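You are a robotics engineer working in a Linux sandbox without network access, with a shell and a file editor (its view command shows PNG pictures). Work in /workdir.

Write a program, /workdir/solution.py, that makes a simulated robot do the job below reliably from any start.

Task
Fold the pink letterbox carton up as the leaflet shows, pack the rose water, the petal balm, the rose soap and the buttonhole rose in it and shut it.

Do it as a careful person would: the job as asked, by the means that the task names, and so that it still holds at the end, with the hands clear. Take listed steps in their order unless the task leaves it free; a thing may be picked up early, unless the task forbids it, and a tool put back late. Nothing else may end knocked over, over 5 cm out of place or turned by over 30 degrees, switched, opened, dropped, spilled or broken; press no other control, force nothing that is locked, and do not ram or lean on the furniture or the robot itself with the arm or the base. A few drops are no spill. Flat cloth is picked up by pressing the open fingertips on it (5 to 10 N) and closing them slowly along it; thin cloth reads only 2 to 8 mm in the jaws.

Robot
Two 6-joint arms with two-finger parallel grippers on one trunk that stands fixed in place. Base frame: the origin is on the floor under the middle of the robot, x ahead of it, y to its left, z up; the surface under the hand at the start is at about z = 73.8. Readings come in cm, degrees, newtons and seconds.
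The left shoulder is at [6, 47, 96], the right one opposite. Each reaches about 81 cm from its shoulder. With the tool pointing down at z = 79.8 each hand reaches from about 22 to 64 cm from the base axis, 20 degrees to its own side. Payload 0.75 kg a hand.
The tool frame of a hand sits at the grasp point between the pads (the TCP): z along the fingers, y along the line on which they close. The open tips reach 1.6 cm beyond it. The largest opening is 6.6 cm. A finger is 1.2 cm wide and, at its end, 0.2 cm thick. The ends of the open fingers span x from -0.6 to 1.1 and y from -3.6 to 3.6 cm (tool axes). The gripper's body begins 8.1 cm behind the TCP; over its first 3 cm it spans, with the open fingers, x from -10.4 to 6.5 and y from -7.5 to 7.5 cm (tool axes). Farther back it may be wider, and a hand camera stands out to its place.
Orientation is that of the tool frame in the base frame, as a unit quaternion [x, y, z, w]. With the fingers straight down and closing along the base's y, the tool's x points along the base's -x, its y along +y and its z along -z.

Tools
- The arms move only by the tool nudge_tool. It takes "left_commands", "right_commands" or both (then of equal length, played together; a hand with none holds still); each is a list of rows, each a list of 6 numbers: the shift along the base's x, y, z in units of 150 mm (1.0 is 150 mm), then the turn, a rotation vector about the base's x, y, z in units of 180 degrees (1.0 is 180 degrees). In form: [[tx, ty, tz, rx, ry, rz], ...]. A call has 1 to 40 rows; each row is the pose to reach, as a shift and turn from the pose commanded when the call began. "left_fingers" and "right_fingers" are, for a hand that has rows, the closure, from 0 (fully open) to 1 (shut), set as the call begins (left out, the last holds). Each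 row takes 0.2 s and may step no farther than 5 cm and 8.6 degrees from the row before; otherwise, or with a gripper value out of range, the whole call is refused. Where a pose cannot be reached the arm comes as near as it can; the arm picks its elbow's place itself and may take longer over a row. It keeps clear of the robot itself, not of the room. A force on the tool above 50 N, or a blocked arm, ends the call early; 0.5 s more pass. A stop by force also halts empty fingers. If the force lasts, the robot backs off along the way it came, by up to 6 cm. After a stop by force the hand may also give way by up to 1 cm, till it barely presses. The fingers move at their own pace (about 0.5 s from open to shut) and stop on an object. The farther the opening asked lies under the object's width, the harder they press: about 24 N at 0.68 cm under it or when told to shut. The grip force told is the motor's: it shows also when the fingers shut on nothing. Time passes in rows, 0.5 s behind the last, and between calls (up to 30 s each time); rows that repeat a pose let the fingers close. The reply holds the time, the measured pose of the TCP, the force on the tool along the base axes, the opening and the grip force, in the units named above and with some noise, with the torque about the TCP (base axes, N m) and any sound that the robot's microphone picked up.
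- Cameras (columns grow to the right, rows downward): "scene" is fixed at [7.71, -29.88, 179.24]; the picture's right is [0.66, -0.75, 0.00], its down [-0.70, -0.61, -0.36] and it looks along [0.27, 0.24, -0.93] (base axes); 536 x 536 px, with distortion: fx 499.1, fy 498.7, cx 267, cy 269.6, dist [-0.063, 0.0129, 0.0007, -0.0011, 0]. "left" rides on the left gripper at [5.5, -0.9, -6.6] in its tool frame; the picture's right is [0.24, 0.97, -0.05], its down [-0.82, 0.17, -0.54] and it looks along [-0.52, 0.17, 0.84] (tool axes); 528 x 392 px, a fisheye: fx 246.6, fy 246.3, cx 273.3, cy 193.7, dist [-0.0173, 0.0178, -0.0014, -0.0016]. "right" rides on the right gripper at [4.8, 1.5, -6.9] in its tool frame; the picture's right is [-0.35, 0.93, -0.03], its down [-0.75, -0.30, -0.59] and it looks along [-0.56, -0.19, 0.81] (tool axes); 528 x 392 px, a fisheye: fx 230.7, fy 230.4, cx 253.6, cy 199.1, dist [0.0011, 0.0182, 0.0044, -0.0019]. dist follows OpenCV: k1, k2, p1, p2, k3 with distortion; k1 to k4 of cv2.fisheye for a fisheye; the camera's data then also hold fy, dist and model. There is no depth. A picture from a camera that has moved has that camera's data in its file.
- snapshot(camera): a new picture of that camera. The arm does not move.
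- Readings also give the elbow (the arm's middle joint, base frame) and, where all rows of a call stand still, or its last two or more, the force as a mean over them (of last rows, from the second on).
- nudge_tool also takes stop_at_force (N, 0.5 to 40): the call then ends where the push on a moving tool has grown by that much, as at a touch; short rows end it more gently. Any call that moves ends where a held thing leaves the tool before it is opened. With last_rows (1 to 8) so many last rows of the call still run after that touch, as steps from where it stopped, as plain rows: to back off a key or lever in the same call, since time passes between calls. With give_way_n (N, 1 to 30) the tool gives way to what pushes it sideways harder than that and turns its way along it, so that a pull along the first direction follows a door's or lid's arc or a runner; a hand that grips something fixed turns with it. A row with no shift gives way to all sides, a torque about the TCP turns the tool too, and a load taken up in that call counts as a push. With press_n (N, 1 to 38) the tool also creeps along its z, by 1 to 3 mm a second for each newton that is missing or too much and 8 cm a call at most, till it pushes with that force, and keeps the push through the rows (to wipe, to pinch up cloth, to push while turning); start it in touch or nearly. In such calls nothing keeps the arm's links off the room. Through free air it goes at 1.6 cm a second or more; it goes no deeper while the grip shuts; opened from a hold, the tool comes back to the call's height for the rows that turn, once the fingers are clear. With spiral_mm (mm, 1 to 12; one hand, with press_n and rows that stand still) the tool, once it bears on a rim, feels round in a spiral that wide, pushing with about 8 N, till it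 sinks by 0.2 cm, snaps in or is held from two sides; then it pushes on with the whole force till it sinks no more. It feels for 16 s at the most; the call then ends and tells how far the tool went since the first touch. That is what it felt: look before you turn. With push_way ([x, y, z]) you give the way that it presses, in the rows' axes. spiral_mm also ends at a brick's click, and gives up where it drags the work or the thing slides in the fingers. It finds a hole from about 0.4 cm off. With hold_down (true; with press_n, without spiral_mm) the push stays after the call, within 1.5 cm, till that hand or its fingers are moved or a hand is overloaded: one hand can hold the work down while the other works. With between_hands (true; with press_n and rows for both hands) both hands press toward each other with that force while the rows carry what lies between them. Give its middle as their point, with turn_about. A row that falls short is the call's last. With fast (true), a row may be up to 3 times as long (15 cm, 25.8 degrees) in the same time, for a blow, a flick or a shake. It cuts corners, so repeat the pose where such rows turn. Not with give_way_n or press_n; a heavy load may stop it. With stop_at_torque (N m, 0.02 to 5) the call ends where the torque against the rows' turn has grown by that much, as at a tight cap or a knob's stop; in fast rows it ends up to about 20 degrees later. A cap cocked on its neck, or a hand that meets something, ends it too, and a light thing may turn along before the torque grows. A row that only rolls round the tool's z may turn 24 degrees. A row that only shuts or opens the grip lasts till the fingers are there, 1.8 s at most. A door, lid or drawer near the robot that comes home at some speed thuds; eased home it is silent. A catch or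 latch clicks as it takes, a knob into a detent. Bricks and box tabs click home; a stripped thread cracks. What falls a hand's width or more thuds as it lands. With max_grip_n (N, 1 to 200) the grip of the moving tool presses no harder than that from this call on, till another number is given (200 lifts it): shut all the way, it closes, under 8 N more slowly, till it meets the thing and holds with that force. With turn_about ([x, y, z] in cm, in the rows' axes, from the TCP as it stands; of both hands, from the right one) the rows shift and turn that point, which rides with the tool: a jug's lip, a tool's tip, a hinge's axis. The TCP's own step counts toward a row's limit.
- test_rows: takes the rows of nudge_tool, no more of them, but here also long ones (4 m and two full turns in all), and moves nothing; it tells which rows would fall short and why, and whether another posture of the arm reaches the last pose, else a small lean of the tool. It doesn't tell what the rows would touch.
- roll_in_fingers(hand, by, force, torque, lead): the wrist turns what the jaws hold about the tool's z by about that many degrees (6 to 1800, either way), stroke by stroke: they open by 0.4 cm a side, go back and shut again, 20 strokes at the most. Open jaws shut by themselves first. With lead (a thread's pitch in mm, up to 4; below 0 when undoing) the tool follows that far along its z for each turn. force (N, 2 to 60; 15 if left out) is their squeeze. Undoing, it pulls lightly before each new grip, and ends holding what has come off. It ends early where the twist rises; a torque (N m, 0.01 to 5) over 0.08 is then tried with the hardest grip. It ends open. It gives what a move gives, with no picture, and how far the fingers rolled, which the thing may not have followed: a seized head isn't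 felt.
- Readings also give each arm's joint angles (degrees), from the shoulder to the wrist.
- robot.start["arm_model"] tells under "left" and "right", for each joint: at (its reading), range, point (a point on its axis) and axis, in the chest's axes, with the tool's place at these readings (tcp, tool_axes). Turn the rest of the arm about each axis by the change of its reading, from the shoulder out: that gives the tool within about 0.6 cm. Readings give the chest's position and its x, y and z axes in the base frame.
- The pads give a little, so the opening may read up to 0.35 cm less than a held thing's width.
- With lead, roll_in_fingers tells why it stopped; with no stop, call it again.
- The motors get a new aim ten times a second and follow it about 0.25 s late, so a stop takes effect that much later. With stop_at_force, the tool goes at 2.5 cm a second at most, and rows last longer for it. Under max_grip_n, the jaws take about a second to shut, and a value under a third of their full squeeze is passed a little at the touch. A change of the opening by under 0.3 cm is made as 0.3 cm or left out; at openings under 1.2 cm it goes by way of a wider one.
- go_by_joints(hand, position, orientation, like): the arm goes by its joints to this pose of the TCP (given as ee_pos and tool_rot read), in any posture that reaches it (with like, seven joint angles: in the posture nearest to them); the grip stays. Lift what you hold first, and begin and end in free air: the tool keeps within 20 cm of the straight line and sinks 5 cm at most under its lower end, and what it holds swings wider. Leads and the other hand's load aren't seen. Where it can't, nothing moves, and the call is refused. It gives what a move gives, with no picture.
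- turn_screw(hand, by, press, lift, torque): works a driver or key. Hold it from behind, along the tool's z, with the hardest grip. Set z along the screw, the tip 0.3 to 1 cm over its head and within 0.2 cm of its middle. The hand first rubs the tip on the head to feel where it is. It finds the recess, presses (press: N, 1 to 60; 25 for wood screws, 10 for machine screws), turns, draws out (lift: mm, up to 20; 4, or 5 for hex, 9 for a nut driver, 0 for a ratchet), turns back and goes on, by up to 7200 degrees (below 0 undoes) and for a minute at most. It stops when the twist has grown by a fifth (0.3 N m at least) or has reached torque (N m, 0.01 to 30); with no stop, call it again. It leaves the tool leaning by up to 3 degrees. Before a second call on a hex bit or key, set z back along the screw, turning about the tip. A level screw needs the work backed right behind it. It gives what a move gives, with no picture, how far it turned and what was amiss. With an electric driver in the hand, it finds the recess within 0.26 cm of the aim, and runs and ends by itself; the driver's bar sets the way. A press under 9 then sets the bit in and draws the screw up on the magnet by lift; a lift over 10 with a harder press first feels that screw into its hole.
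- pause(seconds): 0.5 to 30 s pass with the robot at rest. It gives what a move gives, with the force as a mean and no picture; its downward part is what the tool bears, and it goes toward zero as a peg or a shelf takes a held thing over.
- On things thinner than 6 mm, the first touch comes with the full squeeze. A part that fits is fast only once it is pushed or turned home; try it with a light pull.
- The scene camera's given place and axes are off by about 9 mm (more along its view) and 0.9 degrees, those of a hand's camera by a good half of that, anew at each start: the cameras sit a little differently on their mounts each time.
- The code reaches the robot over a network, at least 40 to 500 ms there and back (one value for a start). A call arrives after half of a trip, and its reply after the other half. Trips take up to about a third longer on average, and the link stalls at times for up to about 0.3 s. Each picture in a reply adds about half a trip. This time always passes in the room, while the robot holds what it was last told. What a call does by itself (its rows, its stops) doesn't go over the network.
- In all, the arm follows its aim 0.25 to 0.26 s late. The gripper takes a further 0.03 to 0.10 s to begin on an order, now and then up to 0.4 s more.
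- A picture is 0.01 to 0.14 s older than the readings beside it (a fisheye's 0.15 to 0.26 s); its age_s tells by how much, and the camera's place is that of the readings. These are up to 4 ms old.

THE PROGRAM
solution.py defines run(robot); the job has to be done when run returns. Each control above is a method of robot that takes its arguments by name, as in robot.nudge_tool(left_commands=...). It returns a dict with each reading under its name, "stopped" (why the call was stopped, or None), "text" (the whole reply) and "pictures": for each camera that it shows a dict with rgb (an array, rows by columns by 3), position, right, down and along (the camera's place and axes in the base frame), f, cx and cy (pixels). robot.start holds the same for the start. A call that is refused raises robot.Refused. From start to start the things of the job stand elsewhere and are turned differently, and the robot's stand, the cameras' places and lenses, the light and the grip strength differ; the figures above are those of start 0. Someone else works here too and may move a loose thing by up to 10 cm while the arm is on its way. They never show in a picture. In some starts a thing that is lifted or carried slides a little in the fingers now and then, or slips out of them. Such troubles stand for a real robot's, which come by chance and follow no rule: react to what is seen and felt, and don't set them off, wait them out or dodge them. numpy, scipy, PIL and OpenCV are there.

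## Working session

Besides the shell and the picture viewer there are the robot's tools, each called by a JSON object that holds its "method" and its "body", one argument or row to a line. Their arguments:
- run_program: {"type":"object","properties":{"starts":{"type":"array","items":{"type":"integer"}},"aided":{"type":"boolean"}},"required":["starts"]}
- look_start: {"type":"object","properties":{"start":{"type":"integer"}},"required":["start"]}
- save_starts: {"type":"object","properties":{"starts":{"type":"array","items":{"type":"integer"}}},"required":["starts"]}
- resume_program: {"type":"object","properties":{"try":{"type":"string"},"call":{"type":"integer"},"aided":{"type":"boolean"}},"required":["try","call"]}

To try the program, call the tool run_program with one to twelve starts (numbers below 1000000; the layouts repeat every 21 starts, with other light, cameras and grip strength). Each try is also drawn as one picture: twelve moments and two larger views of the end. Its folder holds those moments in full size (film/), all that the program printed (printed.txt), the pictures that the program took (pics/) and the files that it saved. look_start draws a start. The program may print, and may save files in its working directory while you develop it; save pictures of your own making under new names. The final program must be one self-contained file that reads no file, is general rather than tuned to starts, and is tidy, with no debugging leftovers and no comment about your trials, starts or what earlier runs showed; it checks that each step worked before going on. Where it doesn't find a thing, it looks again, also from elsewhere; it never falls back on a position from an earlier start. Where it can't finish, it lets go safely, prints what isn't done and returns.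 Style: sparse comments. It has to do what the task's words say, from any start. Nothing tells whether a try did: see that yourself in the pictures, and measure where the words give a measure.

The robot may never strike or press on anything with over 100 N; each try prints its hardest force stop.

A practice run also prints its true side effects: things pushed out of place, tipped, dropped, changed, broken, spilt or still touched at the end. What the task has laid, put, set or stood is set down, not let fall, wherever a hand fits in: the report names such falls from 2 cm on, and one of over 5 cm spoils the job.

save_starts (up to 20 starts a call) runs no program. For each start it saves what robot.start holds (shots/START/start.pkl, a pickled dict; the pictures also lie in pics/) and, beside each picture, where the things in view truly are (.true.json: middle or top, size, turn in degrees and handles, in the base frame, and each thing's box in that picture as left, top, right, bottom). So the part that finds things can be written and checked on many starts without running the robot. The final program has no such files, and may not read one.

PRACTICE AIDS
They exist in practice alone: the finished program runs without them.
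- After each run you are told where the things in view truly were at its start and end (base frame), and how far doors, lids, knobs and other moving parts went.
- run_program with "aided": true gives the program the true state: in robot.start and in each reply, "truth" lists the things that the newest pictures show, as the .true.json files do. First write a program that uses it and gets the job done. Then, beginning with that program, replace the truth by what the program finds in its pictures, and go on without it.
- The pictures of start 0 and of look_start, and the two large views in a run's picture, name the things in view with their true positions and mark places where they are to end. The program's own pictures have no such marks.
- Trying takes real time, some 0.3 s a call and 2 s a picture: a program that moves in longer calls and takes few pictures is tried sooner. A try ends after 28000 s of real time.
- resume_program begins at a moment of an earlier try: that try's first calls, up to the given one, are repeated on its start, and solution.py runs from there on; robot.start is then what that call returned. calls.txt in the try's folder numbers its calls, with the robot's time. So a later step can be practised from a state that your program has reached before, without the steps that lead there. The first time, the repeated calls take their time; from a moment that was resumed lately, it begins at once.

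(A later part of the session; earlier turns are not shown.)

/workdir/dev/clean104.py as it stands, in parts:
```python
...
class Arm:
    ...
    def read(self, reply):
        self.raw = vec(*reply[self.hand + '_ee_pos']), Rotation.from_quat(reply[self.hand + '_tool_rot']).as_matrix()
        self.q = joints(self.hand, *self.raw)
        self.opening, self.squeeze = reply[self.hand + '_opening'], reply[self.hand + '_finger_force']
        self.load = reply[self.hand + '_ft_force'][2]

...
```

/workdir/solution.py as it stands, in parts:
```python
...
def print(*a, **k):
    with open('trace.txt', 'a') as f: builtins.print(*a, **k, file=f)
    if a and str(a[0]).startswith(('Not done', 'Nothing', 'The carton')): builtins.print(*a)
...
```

{"method": "run_program", "body": {
  "starts": [2117,2109],
  "aided": true
}}

```text
start 2117: the program ran to its end; ended at 608 s after 341 calls; force stops 0; side effects: none; picture: runs/106_start2117/film.png
truly, at the start (base frame, cm): pink letterbox carton middle [41.4, -0.9, 75.0], turned 161.0 degrees; rose water middle [65.5, 27.5, 76.1], turned -113.0 degrees; pink letterbox carton inside top [41.3, -1.0, 75.2], turned 161.0 degrees; petal balm middle [44.8, 22.6, 76.1], turned -112.0 degrees; rose soap middle [29.9, -48.7, 76.0], turned -95.0 degrees; buttonhole rose middle [54.7, -30.8, 77.7], turned -64.0 degrees; pink letterbox carton right front ear middle [32.7, 13.4, 75.0], turned to -0.0 degrees (shut 90.0, open 0.0); pink letterbox carton right side middle [29.2, 3.2, 75.0], turned to 0.0 degrees (shut 90.0, open 0.0); pink letterbox carton back wall middle [37.9, -11.1, 75.0], turned to -0.0 degrees (shut 90.0, open 0.0); pink letterbox carton front wall middle [44.9, 9.4, 75.0], turned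 to -0.0 degrees (shut 90.0, open 0.0); pink letterbox carton lid middle [34.6, -20.9, 75.0], turned to 0.0 degrees (shut 90.0, open 0.0); pink letterbox carton wall top middle [45.8, 12.2, 75.0], turned to -0.0 degrees (shut 90.0, open 0.0); pink letterbox carton right back ear middle [25.8, -7.0, 75.0], turned to 0.0 degrees (shut 90.0, open 0.0); pink letterbox carton right lid wing middle [23.4, -17.5, 75.0], turned to 0.0 degrees (shut 90.0, open 0.0); pink letterbox carton inner wall middle [46.7, 15.0, 75.0], turned to -0.0 degrees (shut 90.0, open 0.0); pink letterbox carton lid flap middle [31.5, -30.2, 75.0], turned to 0.0 degrees (shut 90.0, open 0.0)
truly, at the end (base frame, cm): pink letterbox carton middle [41.7, 4.9, 75.0], turned -178.0 degrees; rose water middle [65.5, 27.5, 76.1], turned -113.0 degrees; pink letterbox carton inside top [41.7, 4.7, 75.2], turned -178.0 degrees; petal balm middle [32.1, 30.1, 76.1], turned -71.0 degrees; rose soap middle [29.9, -48.7, 76.0], turned -95.0 degrees; buttonhole rose middle [54.7, -30.8, 77.7], turned -64.0 degrees; pink letterbox carton wall top middle [41.5, 12.7, 80.3], turned to 93.7 degrees (shut 90.0, open 0.0); pink letterbox carton front wall middle [41.5, 13.1, 77.7], turned to 89.5 degrees (shut 90.0, open 0.0); pink letterbox carton inner wall middle [41.5, 12.4, 77.7], turned to 85.5 degrees (shut 90.0, open 0.0); pink letterbox carton left side middle [51.8, 5.2, 77.7], turned to 89.6 degrees (shut 90.0, open 0.0); pink letterbox carton right side middle [31.5, 4.6, 77.7], turned to 89.6 degrees (shut 90.0, open 0.0); pink letterbox carton right back ear middle [29.9, -5.5, 77.7], turned to -40.2 degrees (shut 90.0, open 0.0); pink letterbox carton back wall middle [42.0, -5.9, 75.0], turned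 to -0.1 degrees (shut 90.0, open 0.0); pink letterbox carton left back ear middle [53.8, -5.0, 77.7], turned to -35.4 degrees (shut 90.0, open 0.0); pink letterbox carton right lid wing middle [30.5, -16.9, 75.0], turned to 0.0 degrees (shut 90.0, open 0.0); pink letterbox carton lid middle [42.3, -16.2, 75.0], turned to 0.1 degrees (shut 90.0, open 0.0)
truly, parts that move: pink letterbox carton right front ear turns from 90 (shut) to 0 (open) degrees: -0 at the start, -68.6 to 148.1 on the way, 89.6 at the end; pink letterbox carton right side turns from 90 (shut) to 0 (open) degrees: 0 at the start, 0 to 159.5 on the way, 89.6 at the end; pink letterbox carton back wall turns from 90 (shut) to 0 (open) degrees: -0 at the start, -0.2 to 0.1 on the way, -0.1 at the end; pink letterbox carton front wall turns from 90 (shut) to 0 (open) degrees: -0 at the start, -0 to 90.5 on the way, 89.5 at the end; pink letterbox carton lid turns from 90 (shut) to 0 (open) degrees: 0 at the start, -0.1 to 0.1 on the way, 0.1 at the end; pink letterbox carton wall top turns from 90 (shut) to 0 (open) degrees: -0 at the start, -0 to 93.7 on the way, 93.7 at the end; pink letterbox carton right back ear turns from 90 (shut) to 0 (open) degrees: 0 at the start, -73.8 to 0.6 on the way, -40.2 at the end; pink letterbox carton right lid wing turns from 90 (shut) to 0 (open) degrees: 0 at the start, 0 to 0.1 on the way, 0 at the end
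Not done: folding the carton, packing the gifts, shutting the lid (dev stop).

start 2109: the program ran to its end; ended at 587 s after 273 calls; force stops 0; side effects: none; picture: runs/106_start2109/film.png
truly, at the start (base frame, cm): pink letterbox carton middle [42.8, -3.1, 74.4], turned 163.0 degrees; rose water middle [53.6, 34.4, 75.5], turned -56.0 degrees; pink letterbox carton inside top [42.7, -3.2, 74.5], turned 163.0 degrees; petal balm middle [45.5, -41.1, 75.3], turned 11.0 degrees; rose soap middle [30.5, 31.4, 75.3], turned 170.0 degrees; buttonhole rose middle [58.3, -35.6, 77.0], turned -98.0 degrees; pink letterbox carton right front ear middle [33.6, 10.9, 74.4], turned to -0.0 degrees (shut 90.0, open 0.0); pink letterbox carton right back ear middle [27.4, -9.7, 74.4], turned to 0.0 degrees (shut 90.0, open 0.0); pink letterbox carton right lid wing middle [25.4, -20.2, 74.4], turned to 0.0 degrees (shut 90.0, open 0.0); pink letterbox carton right side middle [30.5, 0.6, 74.4], turned to 0.0 degrees (shut 90.0, open 0.0); pink letterbox carton back wall middle [39.7, -13.4, 74.4], turned to -0.0 degrees (shut 90.0, open 0.0); pink letterbox carton wall top middle [46.8, 10.2, 74.4], turned to -0.0 degrees (shut 90.0, open 0.0); pink letterbox carton inner wall middle [47.6, 13.0, 74.4], turned to -0.0 degrees (shut 90.0, open 0.0); pink letterbox carton front wall middle [45.9, 7.3, 74.4], turned to -0.0 degrees (shut 90.0, open 0.0); pink letterbox carton lid middle [36.7, -23.3, 74.4], turned to 0.0 degrees (shut 90.0, open 0.0); pink letterbox carton lid flap middle [33.9, -32.7, 74.4], turned to 0.0 degrees (shut 90.0, open 0.0)
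truly, at the end (base frame, cm): pink letterbox carton middle [42.4, 5.9, 74.4], turned -179.0 degrees; rose water middle [53.6, 34.4, 75.5], turned -56.0 degrees; pink letterbox carton inside top [42.4, 5.7, 74.5], turned -179.0 degrees; petal balm middle [45.5, -41.1, 75.3], turned 11.0 degrees; rose soap middle [30.5, 31.4, 75.3], turned 170.0 degrees; buttonhole rose middle [58.3, -35.6, 77.0], turned -98.0 degrees; pink letterbox carton wall top middle [42.2, 13.7, 79.6], turned to 93.5 degrees (shut 90.0, open 0.0); pink letterbox carton front wall middle [42.2, 14.1, 77.0], turned to 89.5 degrees (shut 90.0, open 0.0); pink letterbox carton inner wall middle [42.2, 13.4, 77.0], turned to 85.7 degrees (shut 90.0, open 0.0); pink letterbox carton left side middle [52.6, 6.2, 77.0], turned to 89.6 degrees (shut 90.0, open 0.0); pink letterbox carton right side middle [32.3, 5.6, 77.0], turned to 90.7 degrees (shut 90.0, open 0.0); pink letterbox carton right back ear middle [30.6, -4.5, 77.0], turned to -40.6 degrees (shut 90.0, open 0.0); pink letterbox carton back wall middle [42.7, -4.9, 74.4], turned to -0.1 degrees (shut 90.0, open 0.0); pink letterbox carton left back ear middle [54.6, -4.0, 77.0], turned to -37.1 degrees (shut 90.0, open 0.0); pink letterbox carton right lid wing middle [31.2, -15.9, 74.4], turned to 0.0 degrees (shut 90.0, open 0.0); pink letterbox carton lid middle [43.0, -15.2, 74.4], turned to 0.1 degrees (shut 90.0, open 0.0)
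truly, parts that move: pink letterbox carton right front ear turns from 90 (shut) to 0 (open) degrees: -0 at the start, -67.1 to 150.9 on the way, 89.6 at the end; pink letterbox carton right back ear turns from 90 (shut) to 0 (open) degrees: 0 at the start, -74.1 to 0.9 on the way, -40.6 at the end; pink letterbox carton right lid wing turns from 90 (shut) to 0 (open) degrees: 0 at the start, 0 to 0 on the way, 0 at the end; pink letterbox carton right side turns from 90 (shut) to 0 (open) degrees: 0 at the start, 0 to 159.6 on the way, 90.7 at the end; pink letterbox carton back wall turns from 90 (shut) to 0 (open) degrees: -0 at the start, -0.2 to 0.2 on the way, -0.1 at the end; pink letterbox carton wall top turns from 90 (shut) to 0 (open) degrees: -0 at the start, -0 to 93.5 on the way, 93.5 at the end; pink letterbox carton inner wall turns from 90 (shut) to 0 (open) degrees: -0 at the start, -0 to 110 on the way, 85.7 at the end; pink letterbox carton front wall turns from 90 (shut) to 0 (open) degrees: -0 at the start, -0 to 90.5 on the way, 89.5 at the end
Not done: folding the carton, packing the gifts, shutting the lid (dev stop).
```

```bash
cd /workdir && cat final.sh && ./final.sh && wc -l solution.py && python3 -c "import ast;ast.parse(open('solution.py').read());print('ok')" && diff <(cat dev/clean104.py) solution.py
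```

```text
#!/bin/bash
cd /workdir; cat src/*.py > solution.py; python3 -m py_compile solution.py; grep -nE 'DEV|open\(|pickle' solution.py
```

```bash
cd /workdir && wc -l solution.py && python3 -c "import ast;ast.parse(open('solution.py').read());print('ok')"; diff dev/clean104.py solution.py; cp solution.py dev/clean107.py
```

```text
1905 solution.py
ok
1379a1380
>         job.rig.call('pause', seconds=6)
1687c1688
< def towing(job, hand, place, points):
---
> def towing(job, hand, place, points, inside):
1691c1692
<         tips = [step.at(*(point + 0.45 * out)) for step in sliding(c, place, 6)]
---
>         tips = [step.at(*(point + 0.45 * out)) for step in sliding(c, place, 2 + int(c.apart(place, (-6, 27)) / 0.7))]
1696c1697,1698
<         cost = sum(strain(hand.name, *tip_at(p, R)[:2]) for p in tips) + R[2, 2] - abs(point[1] - 6) / 50 + way @ out
---
>         gain = min(-way @ out, -way @ out * np.clip(inside(start[None, :2]) / 2, 0.2, 1))
>         cost = 7 * np.mean([strain(hand.name, *tip_at(p, R)[:2]) for p in tips]) + R[2, 2] - abs(point[1] - 6) / 50 - gain
1703c1705,1715
< def push_blank(job, place, by_edges):
---
> def tow(job, fore, rear):
>     """Take both hands along their waypoints one by one, raising a fingertip as soon as it begins to jam on the table."""
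>     lifts = np.zeros(2)
>     for stops in zip(fore, rear):
>         first, second = [(p + lift * UP, R, push) for (p, R, push), lift in zip(stops, lifts)]
>         job.fore.move(first, other=[second])
>         strains = [max(arm.load + arm.force[2] - 5, 25 * (np.linalg.norm(arm.lag) - 1), -4) for arm in (job.fore.arm, job.rear.arm)]
>         lifts = np.clip(lifts + vec(*strains) / 50, 0, 2)
> 
> 
> def push_blank(job, place, inside, by_edges):
1716c1728
<     fore, rear = (towing(job, hand, place, spots) for hand, spots in zip((job.fore, job.rear), points))
---
>     fore, rear = (towing(job, hand, place, spots, inside) for hand, spots in zip((job.fore, job.rear), points))
1720c1732
<     job.fore.move(*fore[1:], other=rear[1:])
---
>     tow(job, fore[1:], rear[1:])
1743c1755
<             push_blank(job, place, by_edges=len(gaps) % 4 and any(after > 0.6 * before for before, after in zip(gaps, gaps[1:])))
---
>             push_blank(job, place, inside, by_edges=len(gaps) % 4 and any(after > 0.6 * before for before, after in zip(gaps, gaps[1:])))
1748a1761
>     inside = margin(job)
```

```bash
cd /workdir && cat src/l_run.py; grep -n '#' solution.py | head -80
```

```text
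# ---------------------------------------------------------------- the job

def fold(job):
    near, far = job.near, -job.near
    slide(job, 0)
    for s in (far, near):
        raise_side(job, s)
    for s in (near, far):
        fold_ear(job, 'front', s)
    fold_front(job)
    slide(job, 1)
    for s in (near, far):
        fold_ear(job, 'back', s)
    raise_back(job)
    for s in (near, far):
        bend_wing(job, s)
    bend_flap(job)
    for s in (far, near):
        crease_wing(job, s)


def run(robot):
    rig = Rig(robot)
    try:
        job = Job(rig, calibrate(rig))
    except (Failed, Missed) as why:
        print(f'Nothing is done: {why}.')
        return
    steps = {'folding the carton': fold, 'packing the gifts': pack, 'shutting the lid': shut_lid}
    for k, step in enumerate(steps.values()):
        try:
            step(job)
        except (Failed, Missed) as why:
            print(f'Not done: {", ".join(list(steps)[k:])} ({why}).')
            with suppress(Missed):
                job.back_off()
            return
    print('The carton is folded, packed and shut.')
26:# ---------------------------------------------------------------- geometry
117:# ---------------------------------------------------------------- cameras
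159:# ---------------------------------------------------------------- the carton
160:# Carton frame: origin under the middle of its bottom, +Y toward the lid, Z up. '+' and '-' name the two X sides.
262:# ---------------------------------------------------------------- finding the flat blank
330:# ---------------------------------------------------------------- the arms
539:# ---------------------------------------------------------------- calibration
631:# ---------------------------------------------------------------- following the carton as it is folded
759:# ---------------------------------------------------------------- finding the gifts
761:# name: length, width, height, grip force
884:# ---------------------------------------------------------------- planning how the gifts are taken and laid
973:# ---------------------------------------------------------------- working on the carton
1179:# ---------------------------------------------------------------- folding
1358:            # As the hand tips back, the inner pad lifts the tabs over the bottom.
1376:            # Between the pads the tabs only creep into their slots; once they are in, they snap home as the jaws open.
1492:# ---------------------------------------------------------------- moving the gifts and the carton
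1796:# ---------------------------------------------------------------- shutting the lid
1868:# ---------------------------------------------------------------- the job
```

{"method": "run_program", "body": {
  "starts": [4200,4201,4203,4205,4207,4208,4211,4215,4216,4217,4219,4220]
}}

```text
start 4200: the program ran to its end; ended at 1234 s after 496 calls; force stops 0; side effects: none; picture: runs/107_start4200/film.png
truly, at the start (base frame, cm): pink letterbox carton middle [32.7, -0.8, 73.9], turned 143.0 degrees; rose water middle [26.5, -57.4, 75.0], turned -42.0 degrees; pink letterbox carton inside top [32.6, -0.9, 74.1], turned 143.0 degrees; petal balm middle [57.7, 19.9, 75.0], turned 92.0 degrees; rose soap middle [45.4, 25.7, 74.9], turned -136.0 degrees; buttonhole rose middle [46.5, -42.0, 76.5], turned -131.0 degrees; pink letterbox carton front wall middle [39.2, 7.9, 73.9], turned to -0.0 degrees (shut 90.0, open 0.0); pink letterbox carton wall top middle [41.0, 10.3, 73.9], turned to -0.0 degrees (shut 90.0, open 0.0); pink letterbox carton inner wall middle [42.7, 12.6, 73.9], turned to -0.0 degrees (shut 90.0, open 0.0); pink letterbox carton right front ear middle [28.9, 15.5, 73.9], turned to -0.0 degrees (shut 90.0, open 0.0); pink letterbox carton left back ear middle [36.5, -17.1, 73.9], turned to 0.0 degrees (shut 90.0, open 0.0); pink letterbox carton right side middle [22.4, 6.9, 73.9], turned to 0.0 degrees (shut 90.0, open 0.0); pink letterbox carton left lid wing middle [29.3, -25.0, 73.9], turned to 0.0 degrees (shut 90.0, open 0.0); pink letterbox carton left front ear middle [49.4, 0.2, 73.9], turned to -0.0 degrees (shut 90.0, open 0.0); pink letterbox carton left side middle [43.0, -8.5, 73.9], turned to 0.0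 degrees (shut 90.0, open 0.0); pink letterbox carton back wall middle [26.2, -9.5, 73.9], turned to -0.0 degrees (shut 90.0, open 0.0)
truly, at the end (base frame, cm): pink letterbox carton wall top middle [43.5, 8.5, 79.2], turned to 91.0 degrees (shut 90.0, open 0.0); pink letterbox carton front wall middle [43.6, 8.8, 76.6], turned to 89.5 degrees (shut 90.0, open 0.0); pink letterbox carton lid flap middle [43.4, 7.6, 77.0], turned to 87.2 degrees (shut 90.0, open 0.0); pink letterbox carton inner wall middle [43.4, 8.1, 76.6], turned to 88.2 degrees (shut 90.0, open 0.0); pink letterbox carton back wall middle [40.5, -7.4, 76.6], turned to 87.7 degrees (shut 90.0, open 0.0); pink letterbox carton lid middle [41.9, 0.1, 79.2], turned to 92.5 degrees (shut 90.0, open 0.0); pink letterbox carton right lid wing middle [32.6, 2.2, 77.2], turned to 96.1 degrees (shut 90.0, open 0.0); pink letterbox carton left side middle [52.0, -1.2, 76.6], turned to 89.7 degrees (shut 90.0, open 0.0); pink letterbox carton right side middle [32.0, 2.7, 76.6], turned to 89.7 degrees (shut 90.0, open 0.0); leaflet middle [72.0, -22.0, 87.1], turned -100.0 degrees
truly, parts that move: pink letterbox carton front wall turns from 90 (shut) to 0 (open) degrees: -0 at the start, -0 to 90.5 on the way, 89.5 at the end; pink letterbox carton wall top turns from 90 (shut) to 0 (open) degrees: -0 at the start, -0 to 98.4 on the way, 91 at the end; pink letterbox carton inner wall turns from 90 (shut) to 0 (open) degrees: -0 at the start, -0 to 112.8 on the way, 88.2 at the end; pink letterbox carton right front ear turns from 90 (shut) to 0 (open) degrees: -0 at the start, -67.6 to 148.8 on the way, 89.6 at the end; pink letterbox carton left back ear turns from 90 (shut) to 0 (open) degrees: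 0 at the start, -67 to 159.3 on the way, 89.8 at the end; pink letterbox carton right side turns from 90 (shut) to 0 (open) degrees: 0 at the start, 0 to 159.7 on the way, 89.7 at the end; pink letterbox carton left lid wing turns from 90 (shut) to 0 (open) degrees: 0 at the start, 0 to 167.9 on the way, 97.2 at the end; pink letterbox carton left front ear turns from 90 (shut) to 0 (open) degrees: -0 at the start, -61.3 to 150.9 on the way, 89.6 at the end
The carton is folded, packed and shut.

start 4201: the program ran to its end; ended at 1294 s after 536 calls; force stops 0; side effects: none; picture: runs/107_start4201/film.png
truly, at the start (base frame, cm): pink letterbox carton middle [42.7, 27.4, 74.7], turned 154.0 degrees; rose water middle [31.5, 52.7, 75.8], turned 176.0 degrees; pink letterbox carton inside top [42.6, 27.3, 74.9], turned 154.0 degrees; petal balm middle [36.4, -21.4, 75.9], turned 84.0 degrees; rose soap middle [39.7, 62.1, 75.7], turned -145.0 degrees; buttonhole rose middle [59.8, -15.8, 76.8], turned -38.0 degrees; pink letterbox carton lid flap middle [29.0, -0.4, 74.7], turned to 0.0 degrees (shut 90.0, open 0.0); pink letterbox carton lid middle [33.4, 8.5, 74.7], turned to 0.0 degrees (shut 90.0, open 0.0); pink letterbox carton right lid wing middle [22.7, 13.3, 74.7], turned to 0.0 degrees (shut 90.0, open 0.0); pink letterbox carton left lid wing middle [43.8, 3.0, 74.7], turned to 0.0 degrees (shut 90.0, open 0.0); pink letterbox carton right front ear middle [35.9, 42.7, 74.7], turned to -0.0 degrees (shut 90.0, open 0.0); pink letterbox carton back wall middle [37.9, 17.7, 74.7], turned to -0.0 degrees (shut 90.0, open 0.0); pink letterbox carton right side middle [31.1, 33.1, 74.7], turned to 0.0 degrees (shut 90.0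, open 0.0); pink letterbox carton right back ear middle [26.4, 23.4, 74.7], turned to 0.0 degrees (shut 90.0, open 0.0); pink letterbox carton wall top middle [48.7, 39.8, 74.7], turned to -0.0 degrees (shut 90.0, open 0.0); pink letterbox carton front wall middle [47.4, 37.2, 74.7], turned to -0.0 degrees (shut 90.0, open 0.0)
truly, at the end (base frame, cm): pink letterbox carton wall top middle [44.2, 8.6, 80.0], turned to 91.8 degrees (shut 90.0, open 0.0); pink letterbox carton front wall middle [44.3, 8.9, 77.4], turned to 89.5 degrees (shut 90.0, open 0.0); pink letterbox carton inner wall middle [44.1, 8.2, 77.4], turned to 87.4 degrees (shut 90.0, open 0.0); pink letterbox carton lid flap middle [44.1, 7.8, 77.2], turned to 85.4 degrees (shut 90.0, open 0.0); pink letterbox carton back wall middle [41.5, -7.3, 77.4], turned to 87.8 degrees (shut 90.0, open 0.0); pink letterbox carton lid middle [42.8, 0.1, 79.7], turned to 94.4 degrees (shut 90.0, open 0.0); pink letterbox carton left side middle [52.9, -0.9, 77.4], turned to 89.7 degrees (shut 90.0, open 0.0); pink letterbox carton right lid wing middle [33.4, 2.0, 77.7], turned to 93.3 degrees (shut 90.0, open 0.0); pink letterbox carton right side middle [32.9, 2.5, 77.4], turned to 89.6 degrees (shut 90.0, open 0.0); leaflet middle [74.0, 17.8, 87.9], turned -80.0 degrees
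truly, parts that move: pink letterbox carton lid flap turns from 90 (shut) to 0 (open) degrees: 0 at the start, -17.2 to 120.4 on the way, 85.4 at the end; pink letterbox carton lid turns from 90 (shut) to 0 (open) degrees: 0 at the start, 0 to 94.4 on the way, 94.4 at the end; pink letterbox carton right lid wing turns from 90 (shut) to 0 (open) degrees: 0 at the start, 0 to 161.9 on the way, 93.3 at the end; pink letterbox carton left lid wing turns from 90 (shut) to 0 (open) degrees: 0 at the start, 0 to 162 on the way, 93.5 at the end; pink letterbox carton right front ear turns from 90 (shut) to 0 (open) degrees: -0 at the start, -65.9 to 149.2 on the way, 89.6 at the end; pink letterbox carton back wall turns from 90 (shut) to 0 (open) degrees: -0 at the start, -0.3 to 88.8 on the way, 87.8 at the end; pink letterbox carton right side turns from 90 (shut) to 0 (open) degrees: 0 at the start, 0 to 159.2 on the way, 89.6 at the end; pink letterbox carton right back ear turns from 90 (shut) to 0 (open) degrees: 0 at the start, -72.8 to 150.9 on the way, 89.2 at the end
The carton is folded, packed and shut.

start 4203: the program ran to its end; ended at 1300 s after 664 calls; force stops 0; side effects: none; picture: runs/107_start4203/film.png
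truly, at the start (base frame, cm): pink letterbox carton middle [36.4, -15.2, 73.6], turned 149.0 degrees; rose water middle [44.1, 21.2, 74.7], turned -162.0 degrees; pink letterbox carton inside top [36.4, -15.4, 73.8], turned 149.0 degrees; petal balm middle [32.8, 20.6, 74.7], turned -156.0 degrees; rose soap middle [23.6, -54.5, 74.6], turned -84.0 degrees; buttonhole rose middle [48.1, -55.6, 76.1], turned -109.0 degrees; pink letterbox carton right front ear middle [31.1, 0.6, 73.6], turned to -0.0 degrees (shut 90.0, open 0.0); pink letterbox carton right side middle [25.5, -8.6, 73.6], turned to 0.0 degrees (shut 90.0, open 0.0); pink letterbox carton left lid wing middle [35.4, -39.7, 73.6], turned to 0.0 degrees (shut 90.0, open 0.0); pink letterbox carton front wall middle [42.1, -6.0, 73.6], turned to -0.0 degrees (shut 90.0, open 0.0); pink letterbox carton wall top middle [43.6, -3.4, 73.6], turned to -0.0 degrees (shut 90.0, open 0.0); pink letterbox carton inner wall middle [45.1, -0.9, 73.6], turned to -0.0 degrees (shut 90.0, open 0.0); pink letterbox carton left back ear middle [41.8, -31.0, 73.6], turned to 0.0 degrees (shut 90.0, open 0.0); pink letterbox carton lid middle [25.5, -33.3, 73.6], turned to -0.0 degrees (shut 90.0, open 0.0); pink letterbox carton lid flap middle [20.4, -41.7, 73.6], turned to 0.0 degrees (shut 90.0, open 0.0); pink letterbox carton right back ear middle [19.9, -17.8, 73.6], turned to 0.0 degrees (shut 90.0, open 0.0)
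truly, at the end (base frame, cm): pink letterbox carton middle [42.2, 0.0, 73.6], turned 171.0 degrees; pink letterbox carton wall top middle [43.4, 7.8, 78.9], turned to 91.3 degrees (shut 90.0, open 0.0); pink letterbox carton front wall middle [43.5, 8.1, 76.3], turned to 89.5 degrees (shut 90.0, open 0.0); pink letterbox carton lid flap middle [43.3, 7.0, 76.6], turned to 87.2 degrees (shut 90.0, open 0.0); pink letterbox carton inner wall middle [43.4, 7.4, 76.3], turned to 87.9 degrees (shut 90.0, open 0.0); pink letterbox carton back wall middle [40.8, -8.1, 76.3], turned to 87.7 degrees (shut 90.0, open 0.0); pink letterbox carton lid middle [42.0, -0.7, 78.9], turned to 92.6 degrees (shut 90.0, open 0.0); pink letterbox carton left side middle [52.2, -1.6, 76.3], turned to 89.6 degrees (shut 90.0, open 0.0); pink letterbox carton right lid wing middle [32.7, 1.2, 76.8], turned to 93.9 degrees (shut 90.0, open 0.0); pink letterbox carton right side middle [32.1, 1.7, 76.3], turned to 89.6 degrees (shut 90.0, open 0.0); leaflet middle [71.6, -22.6, 86.7], turned -108.0 degrees
truly, parts that move: pink letterbox carton right front ear turns from 90 (shut) to 0 (open) degrees: -0 at the start, -67.4 to 148.6 on the way, 89.6 at the end; pink letterbox carton right side turns from 90 (shut) to 0 (open) degrees: 0 at the start, 0 to 159.4 on the way, 89.6 at the end; pink letterbox carton left lid wing turns from 90 (shut) to 0 (open) degrees: 0 at the start, -0.1 to 168.2 on the way, 96.9 at the end; pink letterbox carton front wall turns from 90 (shut) to 0 (open) degrees: -0 at the start, -0 to 90.5 on the way, 89.5 at the end; pink letterbox carton wall top turns from 90 (shut) to 0 (open) degrees: -0 at the start, -0 to 97.9 on the way, 91.3 at the end; pink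 letterbox carton inner wall turns from 90 (shut) to 0 (open) degrees: -0 at the start, -0 to 109.5 on the way, 87.9 at the end; pink letterbox carton left back ear turns from 90 (shut) to 0 (open) degrees: 0 at the start, -68.7 to 157.4 on the way, 90.3 at the end; pink letterbox carton lid turns from 90 (shut) to 0 (open) degrees: -0 at the start, -0 to 92.6 on the way, 92.6 at the end
lock the front wall: the inner wall does not go in
pack: stopped in row 4 (left hand): the held thing left the tool; the commanded pose is now the measured one
The carton is folded, packed and shut.

start 4205: the program ran to its end; ended at 1526 s after 598 calls; force stops 0; side effects: gb rose broken; picture: runs/107_start4205/film.png
truly, at the start (base frame, cm): pink letterbox carton middle [46.7, 16.4, 75.1], turned -176.0 degrees; rose water middle [43.8, 45.6, 76.3], turned -16.0 degrees; pink letterbox carton inside top [46.7, 16.2, 75.2], turned -176.0 degrees; petal balm middle [42.4, -26.8, 76.2], turned 101.0 degrees; rose soap middle [34.4, 42.5, 76.1], turned -104.0 degrees; buttonhole rose middle [68.0, -11.1, 77.6], turned -90.0 degrees; pink letterbox carton right lid wing middle [36.5, -5.8, 75.1], turned to 0.0 degrees (shut 90.0, open 0.0); pink letterbox carton right back ear middle [34.7, 4.8, 75.1], turned to 0.0 degrees (shut 90.0, open 0.0); pink letterbox carton lid middle [48.2, -4.7, 75.1], turned to 0.0 degrees (shut 90.0, open 0.0); pink letterbox carton back wall middle [47.4, 5.6, 75.1], turned to -0.0 degrees (shut 90.0, open 0.0); pink letterbox carton right side middle [33.9, 15.5, 75.1], turned to 0.0 degrees (shut 90.0, open 0.0); pink letterbox carton lid flap middle [48.9, -14.5, 75.1], turned to 0.0 degrees (shut 90.0, open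 0.0); pink letterbox carton right front ear middle [33.1, 26.2, 75.1], turned to -0.0 degrees (shut 90.0, open 0.0); pink letterbox carton left lid wing middle [59.9, -4.2, 75.1], turned to 0.0 degrees (shut 90.0, open 0.0); pink letterbox carton inner wall middle [45.5, 33.1, 75.1], turned to -0.0 degrees (shut 90.0, open 0.0); pink letterbox carton left back ear middle [60.2, 6.6, 75.1], turned to 0.0 degrees (shut 90.0, open 0.0)
truly, at the end (base frame, cm): pink letterbox carton middle [43.2, -0.8, 75.1], turned 170.0 degrees; pink letterbox carton wall top middle [44.6, 6.9, 80.4], turned to 91.8 degrees (shut 90.0, open 0.0); pink letterbox carton front wall middle [44.6, 7.2, 77.8], turned to 89.5 degrees (shut 90.0, open 0.0); pink letterbox carton inner wall middle [44.5, 6.5, 77.8], turned to 87.5 degrees (shut 90.0, open 0.0); pink letterbox carton lid flap middle [44.4, 6.1, 77.9], turned to 86.4 degrees (shut 90.0, open 0.0); pink letterbox carton lid middle [43.1, -1.5, 80.2], turned to 93.4 degrees (shut 90.0, open 0.0); pink letterbox carton back wall middle [41.8, -9.0, 77.8], turned to 87.7 degrees (shut 90.0, open 0.0); pink letterbox carton right lid wing middle [33.8, 0.4, 78.2], turned to 95.5 degrees (shut 90.0, open 0.0); pink letterbox carton left side middle [53.2, -2.6, 77.8], turned to 89.6 degrees (shut 90.0, open 0.0); pink letterbox carton right side middle [33.2, 1.0, 77.8], turned to 89.7 degrees (shut 90.0, open 0.0); leaflet middle [82.5, 18.4, 88.2], turned -96.0 degrees
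truly, parts that move: pink letterbox carton right lid wing turns from 90 (shut) to 0 (open) degrees: 0 at the start, 0 to 165.9 on the way, 95.5 at the end; pink letterbox carton right back ear turns from 90 (shut) to 0 (open) degrees: 0 at the start, -72.4 to 154.8 on the way, 89.4 at the end; pink letterbox carton lid turns from 90 (shut) to 0 (open) degrees: 0 at the start, 0 to 93.4 on the way, 93.4 at the end; pink letterbox carton back wall turns from 90 (shut) to 0 (open) degrees: -0 at the start, -0.2 to 90.3 on the way, 87.7 at the end; pink letterbox carton right side turns from 90 (shut) to 0 (open) degrees: 0 at the start, 0 to 159.1 on the way, 89.7 at the end; pink letterbox carton lid flap turns from 90 (shut) to 0 (open) degrees: 0 at the start, -16.7 to 121.7 on the way, 86.4 at the end; pink letterbox carton right front ear turns from 90 (shut) to 0 (open) degrees: -0 at the start, -66.2 to 148.6 on the way, 89.6 at the end; pink letterbox carton left lid wing turns from 90 (shut) to 0 (open) degrees: 0 at the start, 0 to 170.2 on the way, 98.4 at the end
make room: the jaws shut to 0.0 cm
make room: the jaws shut to 0.0 cm
make room: the jaws shut to 0.0 cm
make room: joint 6 at its end (1 is at the shoulder)
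pack: the rose soap is not where it seemed
The carton is folded, packed and shut.

start 4207: the program ran to its end; ended at 1175 s after 567 calls; force stops 0; side effects: none; picture: runs/107_start4207/film.png
truly, at the start (base frame, cm): pink letterbox carton middle [40.9, -14.8, 74.7], turned -11.0 degrees; rose water middle [56.4, 27.9, 75.8], turned 93.0 degrees; pink letterbox carton inside top [40.9, -14.6, 74.8], turned -11.0 degrees; petal balm middle [33.7, 30.3, 75.8], turned 159.0 degrees; rose soap middle [31.5, -52.2, 75.7], turned -176.0 degrees; buttonhole rose middle [54.8, -52.4, 77.1], turned -68.0 degrees; pink letterbox carton inner wall middle [37.8, -31.2, 74.7], turned to -0.0 degrees (shut 90.0, open 0.0); pink letterbox carton wall top middle [38.3, -28.4, 74.7], turned to -0.0 degrees (shut 90.0, open 0.0); pink letterbox carton front wall middle [38.9, -25.4, 74.7], turned to -0.0 degrees (shut 90.0, open 0.0); pink letterbox carton right front ear middle [51.5, -27.7, 74.7], turned to -0.0 degrees (shut 90.0, open 0.0); pink letterbox carton left back ear middle [30.3, -1.8, 74.7], turned to 0.0 degrees (shut 90.0, open 0.0); pink letterbox carton left lid wing middle [33.4, 8.5, 74.7], turned to 0.0 degrees (shut 90.0, open 0.0); pink letterbox carton left front ear middle [26.3, -23.0, 74.7], turned to -0.0 degrees (shut 90.0, open 0.0); pink letterbox carton left side middle [28.3, -12.4, 74.7], turned to 0.0 degrees (shut 90.0, open 0.0); pink letterbox carton back wall middle [42.9, -4.1, 74.7], turned to -0.0 degrees (shut 90.0, open 0.0); pink letterbox carton right side middle [53.5, -17.2, 74.7], turned to 0.0 degrees (shut 90.0, open 0.0)
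truly, at the end (base frame, cm): pink letterbox carton wall top middle [43.9, -7.7, 80.0], turned to 90.6 degrees (shut 90.0, open 0.0); pink letterbox carton front wall middle [43.9, -8.0, 77.4], turned to 89.5 degrees (shut 90.0, open 0.0); pink letterbox carton inner wall middle [43.8, -7.3, 77.4], turned to 88.7 degrees (shut 90.0, open 0.0); pink letterbox carton lid flap middle [43.8, -6.9, 77.3], turned to 87.1 degrees (shut 90.0, open 0.0); pink letterbox carton back wall middle [41.9, 8.3, 77.4], turned to 88.8 degrees (shut 90.0, open 0.0); pink letterbox carton lid middle [42.8, 0.7, 79.8], turned to 92.9 degrees (shut 90.0, open 0.0); pink letterbox carton left lid wing middle [33.4, -0.7, 77.7], turned to 94.4 degrees (shut 90.0, open 0.0); pink letterbox carton right side middle [53.0, 1.4, 77.4], turned to 89.4 degrees (shut 90.0, open 0.0); pink letterbox carton left side middle [32.8, -1.2, 77.4], turned to 89.6 degrees (shut 90.0, open 0.0); leaflet middle [75.0, -20.1, 87.8], turned -101.0 degrees
truly, parts that move: pink letterbox carton inner wall turns from 90 (shut) to 0 (open) degrees: -0 at the start, -0 to 109.3 on the way, 88.7 at the end; pink letterbox carton wall top turns from 90 (shut) to 0 (open) degrees: -0 at the start, -0 to 93.5 on the way, 90.6 at the end; pink letterbox carton front wall turns from 90 (shut) to 0 (open) degrees: -0 at the start, -0 to 90 on the way, 89.5 at the end; pink letterbox carton right front ear turns from 90 (shut) to 0 (open) degrees: -0 at the start, -61 to 148.4 on the way, 89.6 at the end; pink letterbox carton left back ear turns from 90 (shut) to 0 (open) degrees: 0 at the start, -73.2 to 159.9 on the way, 89.8 at the end; pink letterbox carton left lid wing turns from 90 (shut) to 0 (open) degrees: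 0 at the start, -0.2 to 164.3 on the way, 94.4 at the end; pink letterbox carton left front ear turns from 90 (shut) to 0 (open) degrees: -0 at the start, -66.5 to 146.5 on the way, 89.6 at the end; pink letterbox carton left side turns from 90 (shut) to 0 (open) degrees: 0 at the start, 0 to 159.3 on the way, 89.6 at the end
make room: the jaws shut to 0.0 cm
The carton is folded, packed and shut.

start 4208: the program ran to its end; ended at 1158 s after 478 calls; force stops 1, the hardest at 64 N; side effects: none; picture: runs/107_start4208/film.png
truly, at the start (base frame, cm): pink letterbox carton middle [44.7, -16.4, 75.0], turned 42.0 degrees; rose water middle [30.3, -37.9, 76.1], turned -108.0 degrees; pink letterbox carton inside top [44.6, -16.2, 75.1], turned 42.0 degrees; petal balm middle [71.2, 18.6, 76.1], turned -24.0 degrees; rose soap middle [54.5, 38.4, 76.0], turned 159.0 degrees; buttonhole rose middle [41.5, -48.6, 77.4], turned -125.0 degrees; pink letterbox carton right lid wing middle [39.1, 7.5, 75.0], turned to 0.0 degrees (shut 90.0, open 0.0); pink letterbox carton lid middle [30.6, -0.7, 75.0], turned to -0.0 degrees (shut 90.0, open 0.0); pink letterbox carton lid flap middle [24.0, 6.7, 75.0], turned to -0.0 degrees (shut 90.0, open 0.0); pink letterbox carton right back ear middle [47.0, 0.2, 75.0], turned to 0.0 degrees (shut 90.0, open 0.0); pink letterbox carton back wall middle [37.5, -8.3, 75.0], turned to -0.0 degrees (shut 90.0, open 0.0); pink letterbox carton left side middle [35.2, -24.9, 75.0], turned to 0.0 degrees (shut 90.0, open 0.0); pink letterbox carton left lid wing middle [21.6, -8.3, 75.0], turned to 0.0 degrees (shut 90.0, open 0.0); pink letterbox carton left back ear middle [28.0, -16.9, 75.0],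 turned to 0.0 degrees (shut 90.0, open 0.0); pink letterbox carton left front ear middle [42.4, -32.9, 75.0], turned to -0.0 degrees (shut 90.0, open 0.0); pink letterbox carton right side middle [54.2, -7.8, 75.0], turned to -0.0 degrees (shut 90.0, open 0.0)
truly, at the end (base frame, cm): pink letterbox carton middle [43.4, -1.2, 75.0], turned 8.0 degrees; pink letterbox carton wall top middle [44.5, -8.9, 80.3], turned to 89.7 degrees (shut 90.0, open 0.0); pink letterbox carton front wall middle [44.6, -9.3, 77.6], turned to 89.5 degrees (shut 90.0, open 0.0); pink letterbox carton lid flap middle [44.4, -8.1, 78.0], turned to 87.3 degrees (shut 90.0, open 0.0); pink letterbox carton inner wall middle [44.4, -8.6, 77.7], turned to 89.5 degrees (shut 90.0, open 0.0); pink letterbox carton back wall middle [42.2, 7.0, 77.6], turned to 87.6 degrees (shut 90.0, open 0.0); pink letterbox carton lid middle [43.3, -0.5, 80.3], turned to 92.4 degrees (shut 90.0, open 0.0); pink letterbox carton left lid wing middle [34.0, -2.1, 78.2], turned to 96.6 degrees (shut 90.0, open 0.0); pink letterbox carton right side middle [53.5, 0.3, 77.6], turned to 89.5 degrees (shut 90.0, open 0.0); pink letterbox carton left side middle [33.3, -2.6, 77.6], turned to 89.5 degrees (shut 90.0, open 0.0); leaflet middle [81.4, -26.6, 88.1], turned -91.0 degrees
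truly, parts that move: pink letterbox carton right lid wing turns from 90 (shut) to 0 (open) degrees: 0 at the start, 0 to 168.3 on the way, 97.4 at the end; pink letterbox carton lid turns from 90 (shut) to 0 (open) degrees: -0 at the start, -0.1 to 92.4 on the way, 92.4 at the end; pink letterbox carton lid flap turns from 90 (shut) to 0 (open) degrees: -0 at the start, -17.6 to 122.3 on the way, 87.3 at the end; pink letterbox carton right back ear turns from 90 (shut) to 0 (open) degrees: 0 at the start, -68.2 to 159.9 on the way, 91.6 at the end; pink letterbox carton back wall turns from 90 (shut) to 0 (open) degrees: -0 at the start, -0.4 to 90.5 on the way, 87.6 at the end; pink letterbox carton left side turns from 90 (shut) to 0 (open) degrees: 0 at the start, 0 to 159.7 on the way, 89.5 at the end; pink letterbox carton left lid wing turns from 90 (shut) to 0 (open) degrees: 0 at the start, 0 to 167.7 on the way, 96.6 at the end; pink letterbox carton left back ear turns from 90 (shut) to 0 (open) degrees: 0 at the start, -74.5 to 160 on the way, 89.5 at the end
fold a back ear in: stopped in row 22 (left hand): the force on the tool passed its limit at 64 N (the readings are from after the stop); the commanded pose is now the measured one
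The carton is folded, packed and shut.

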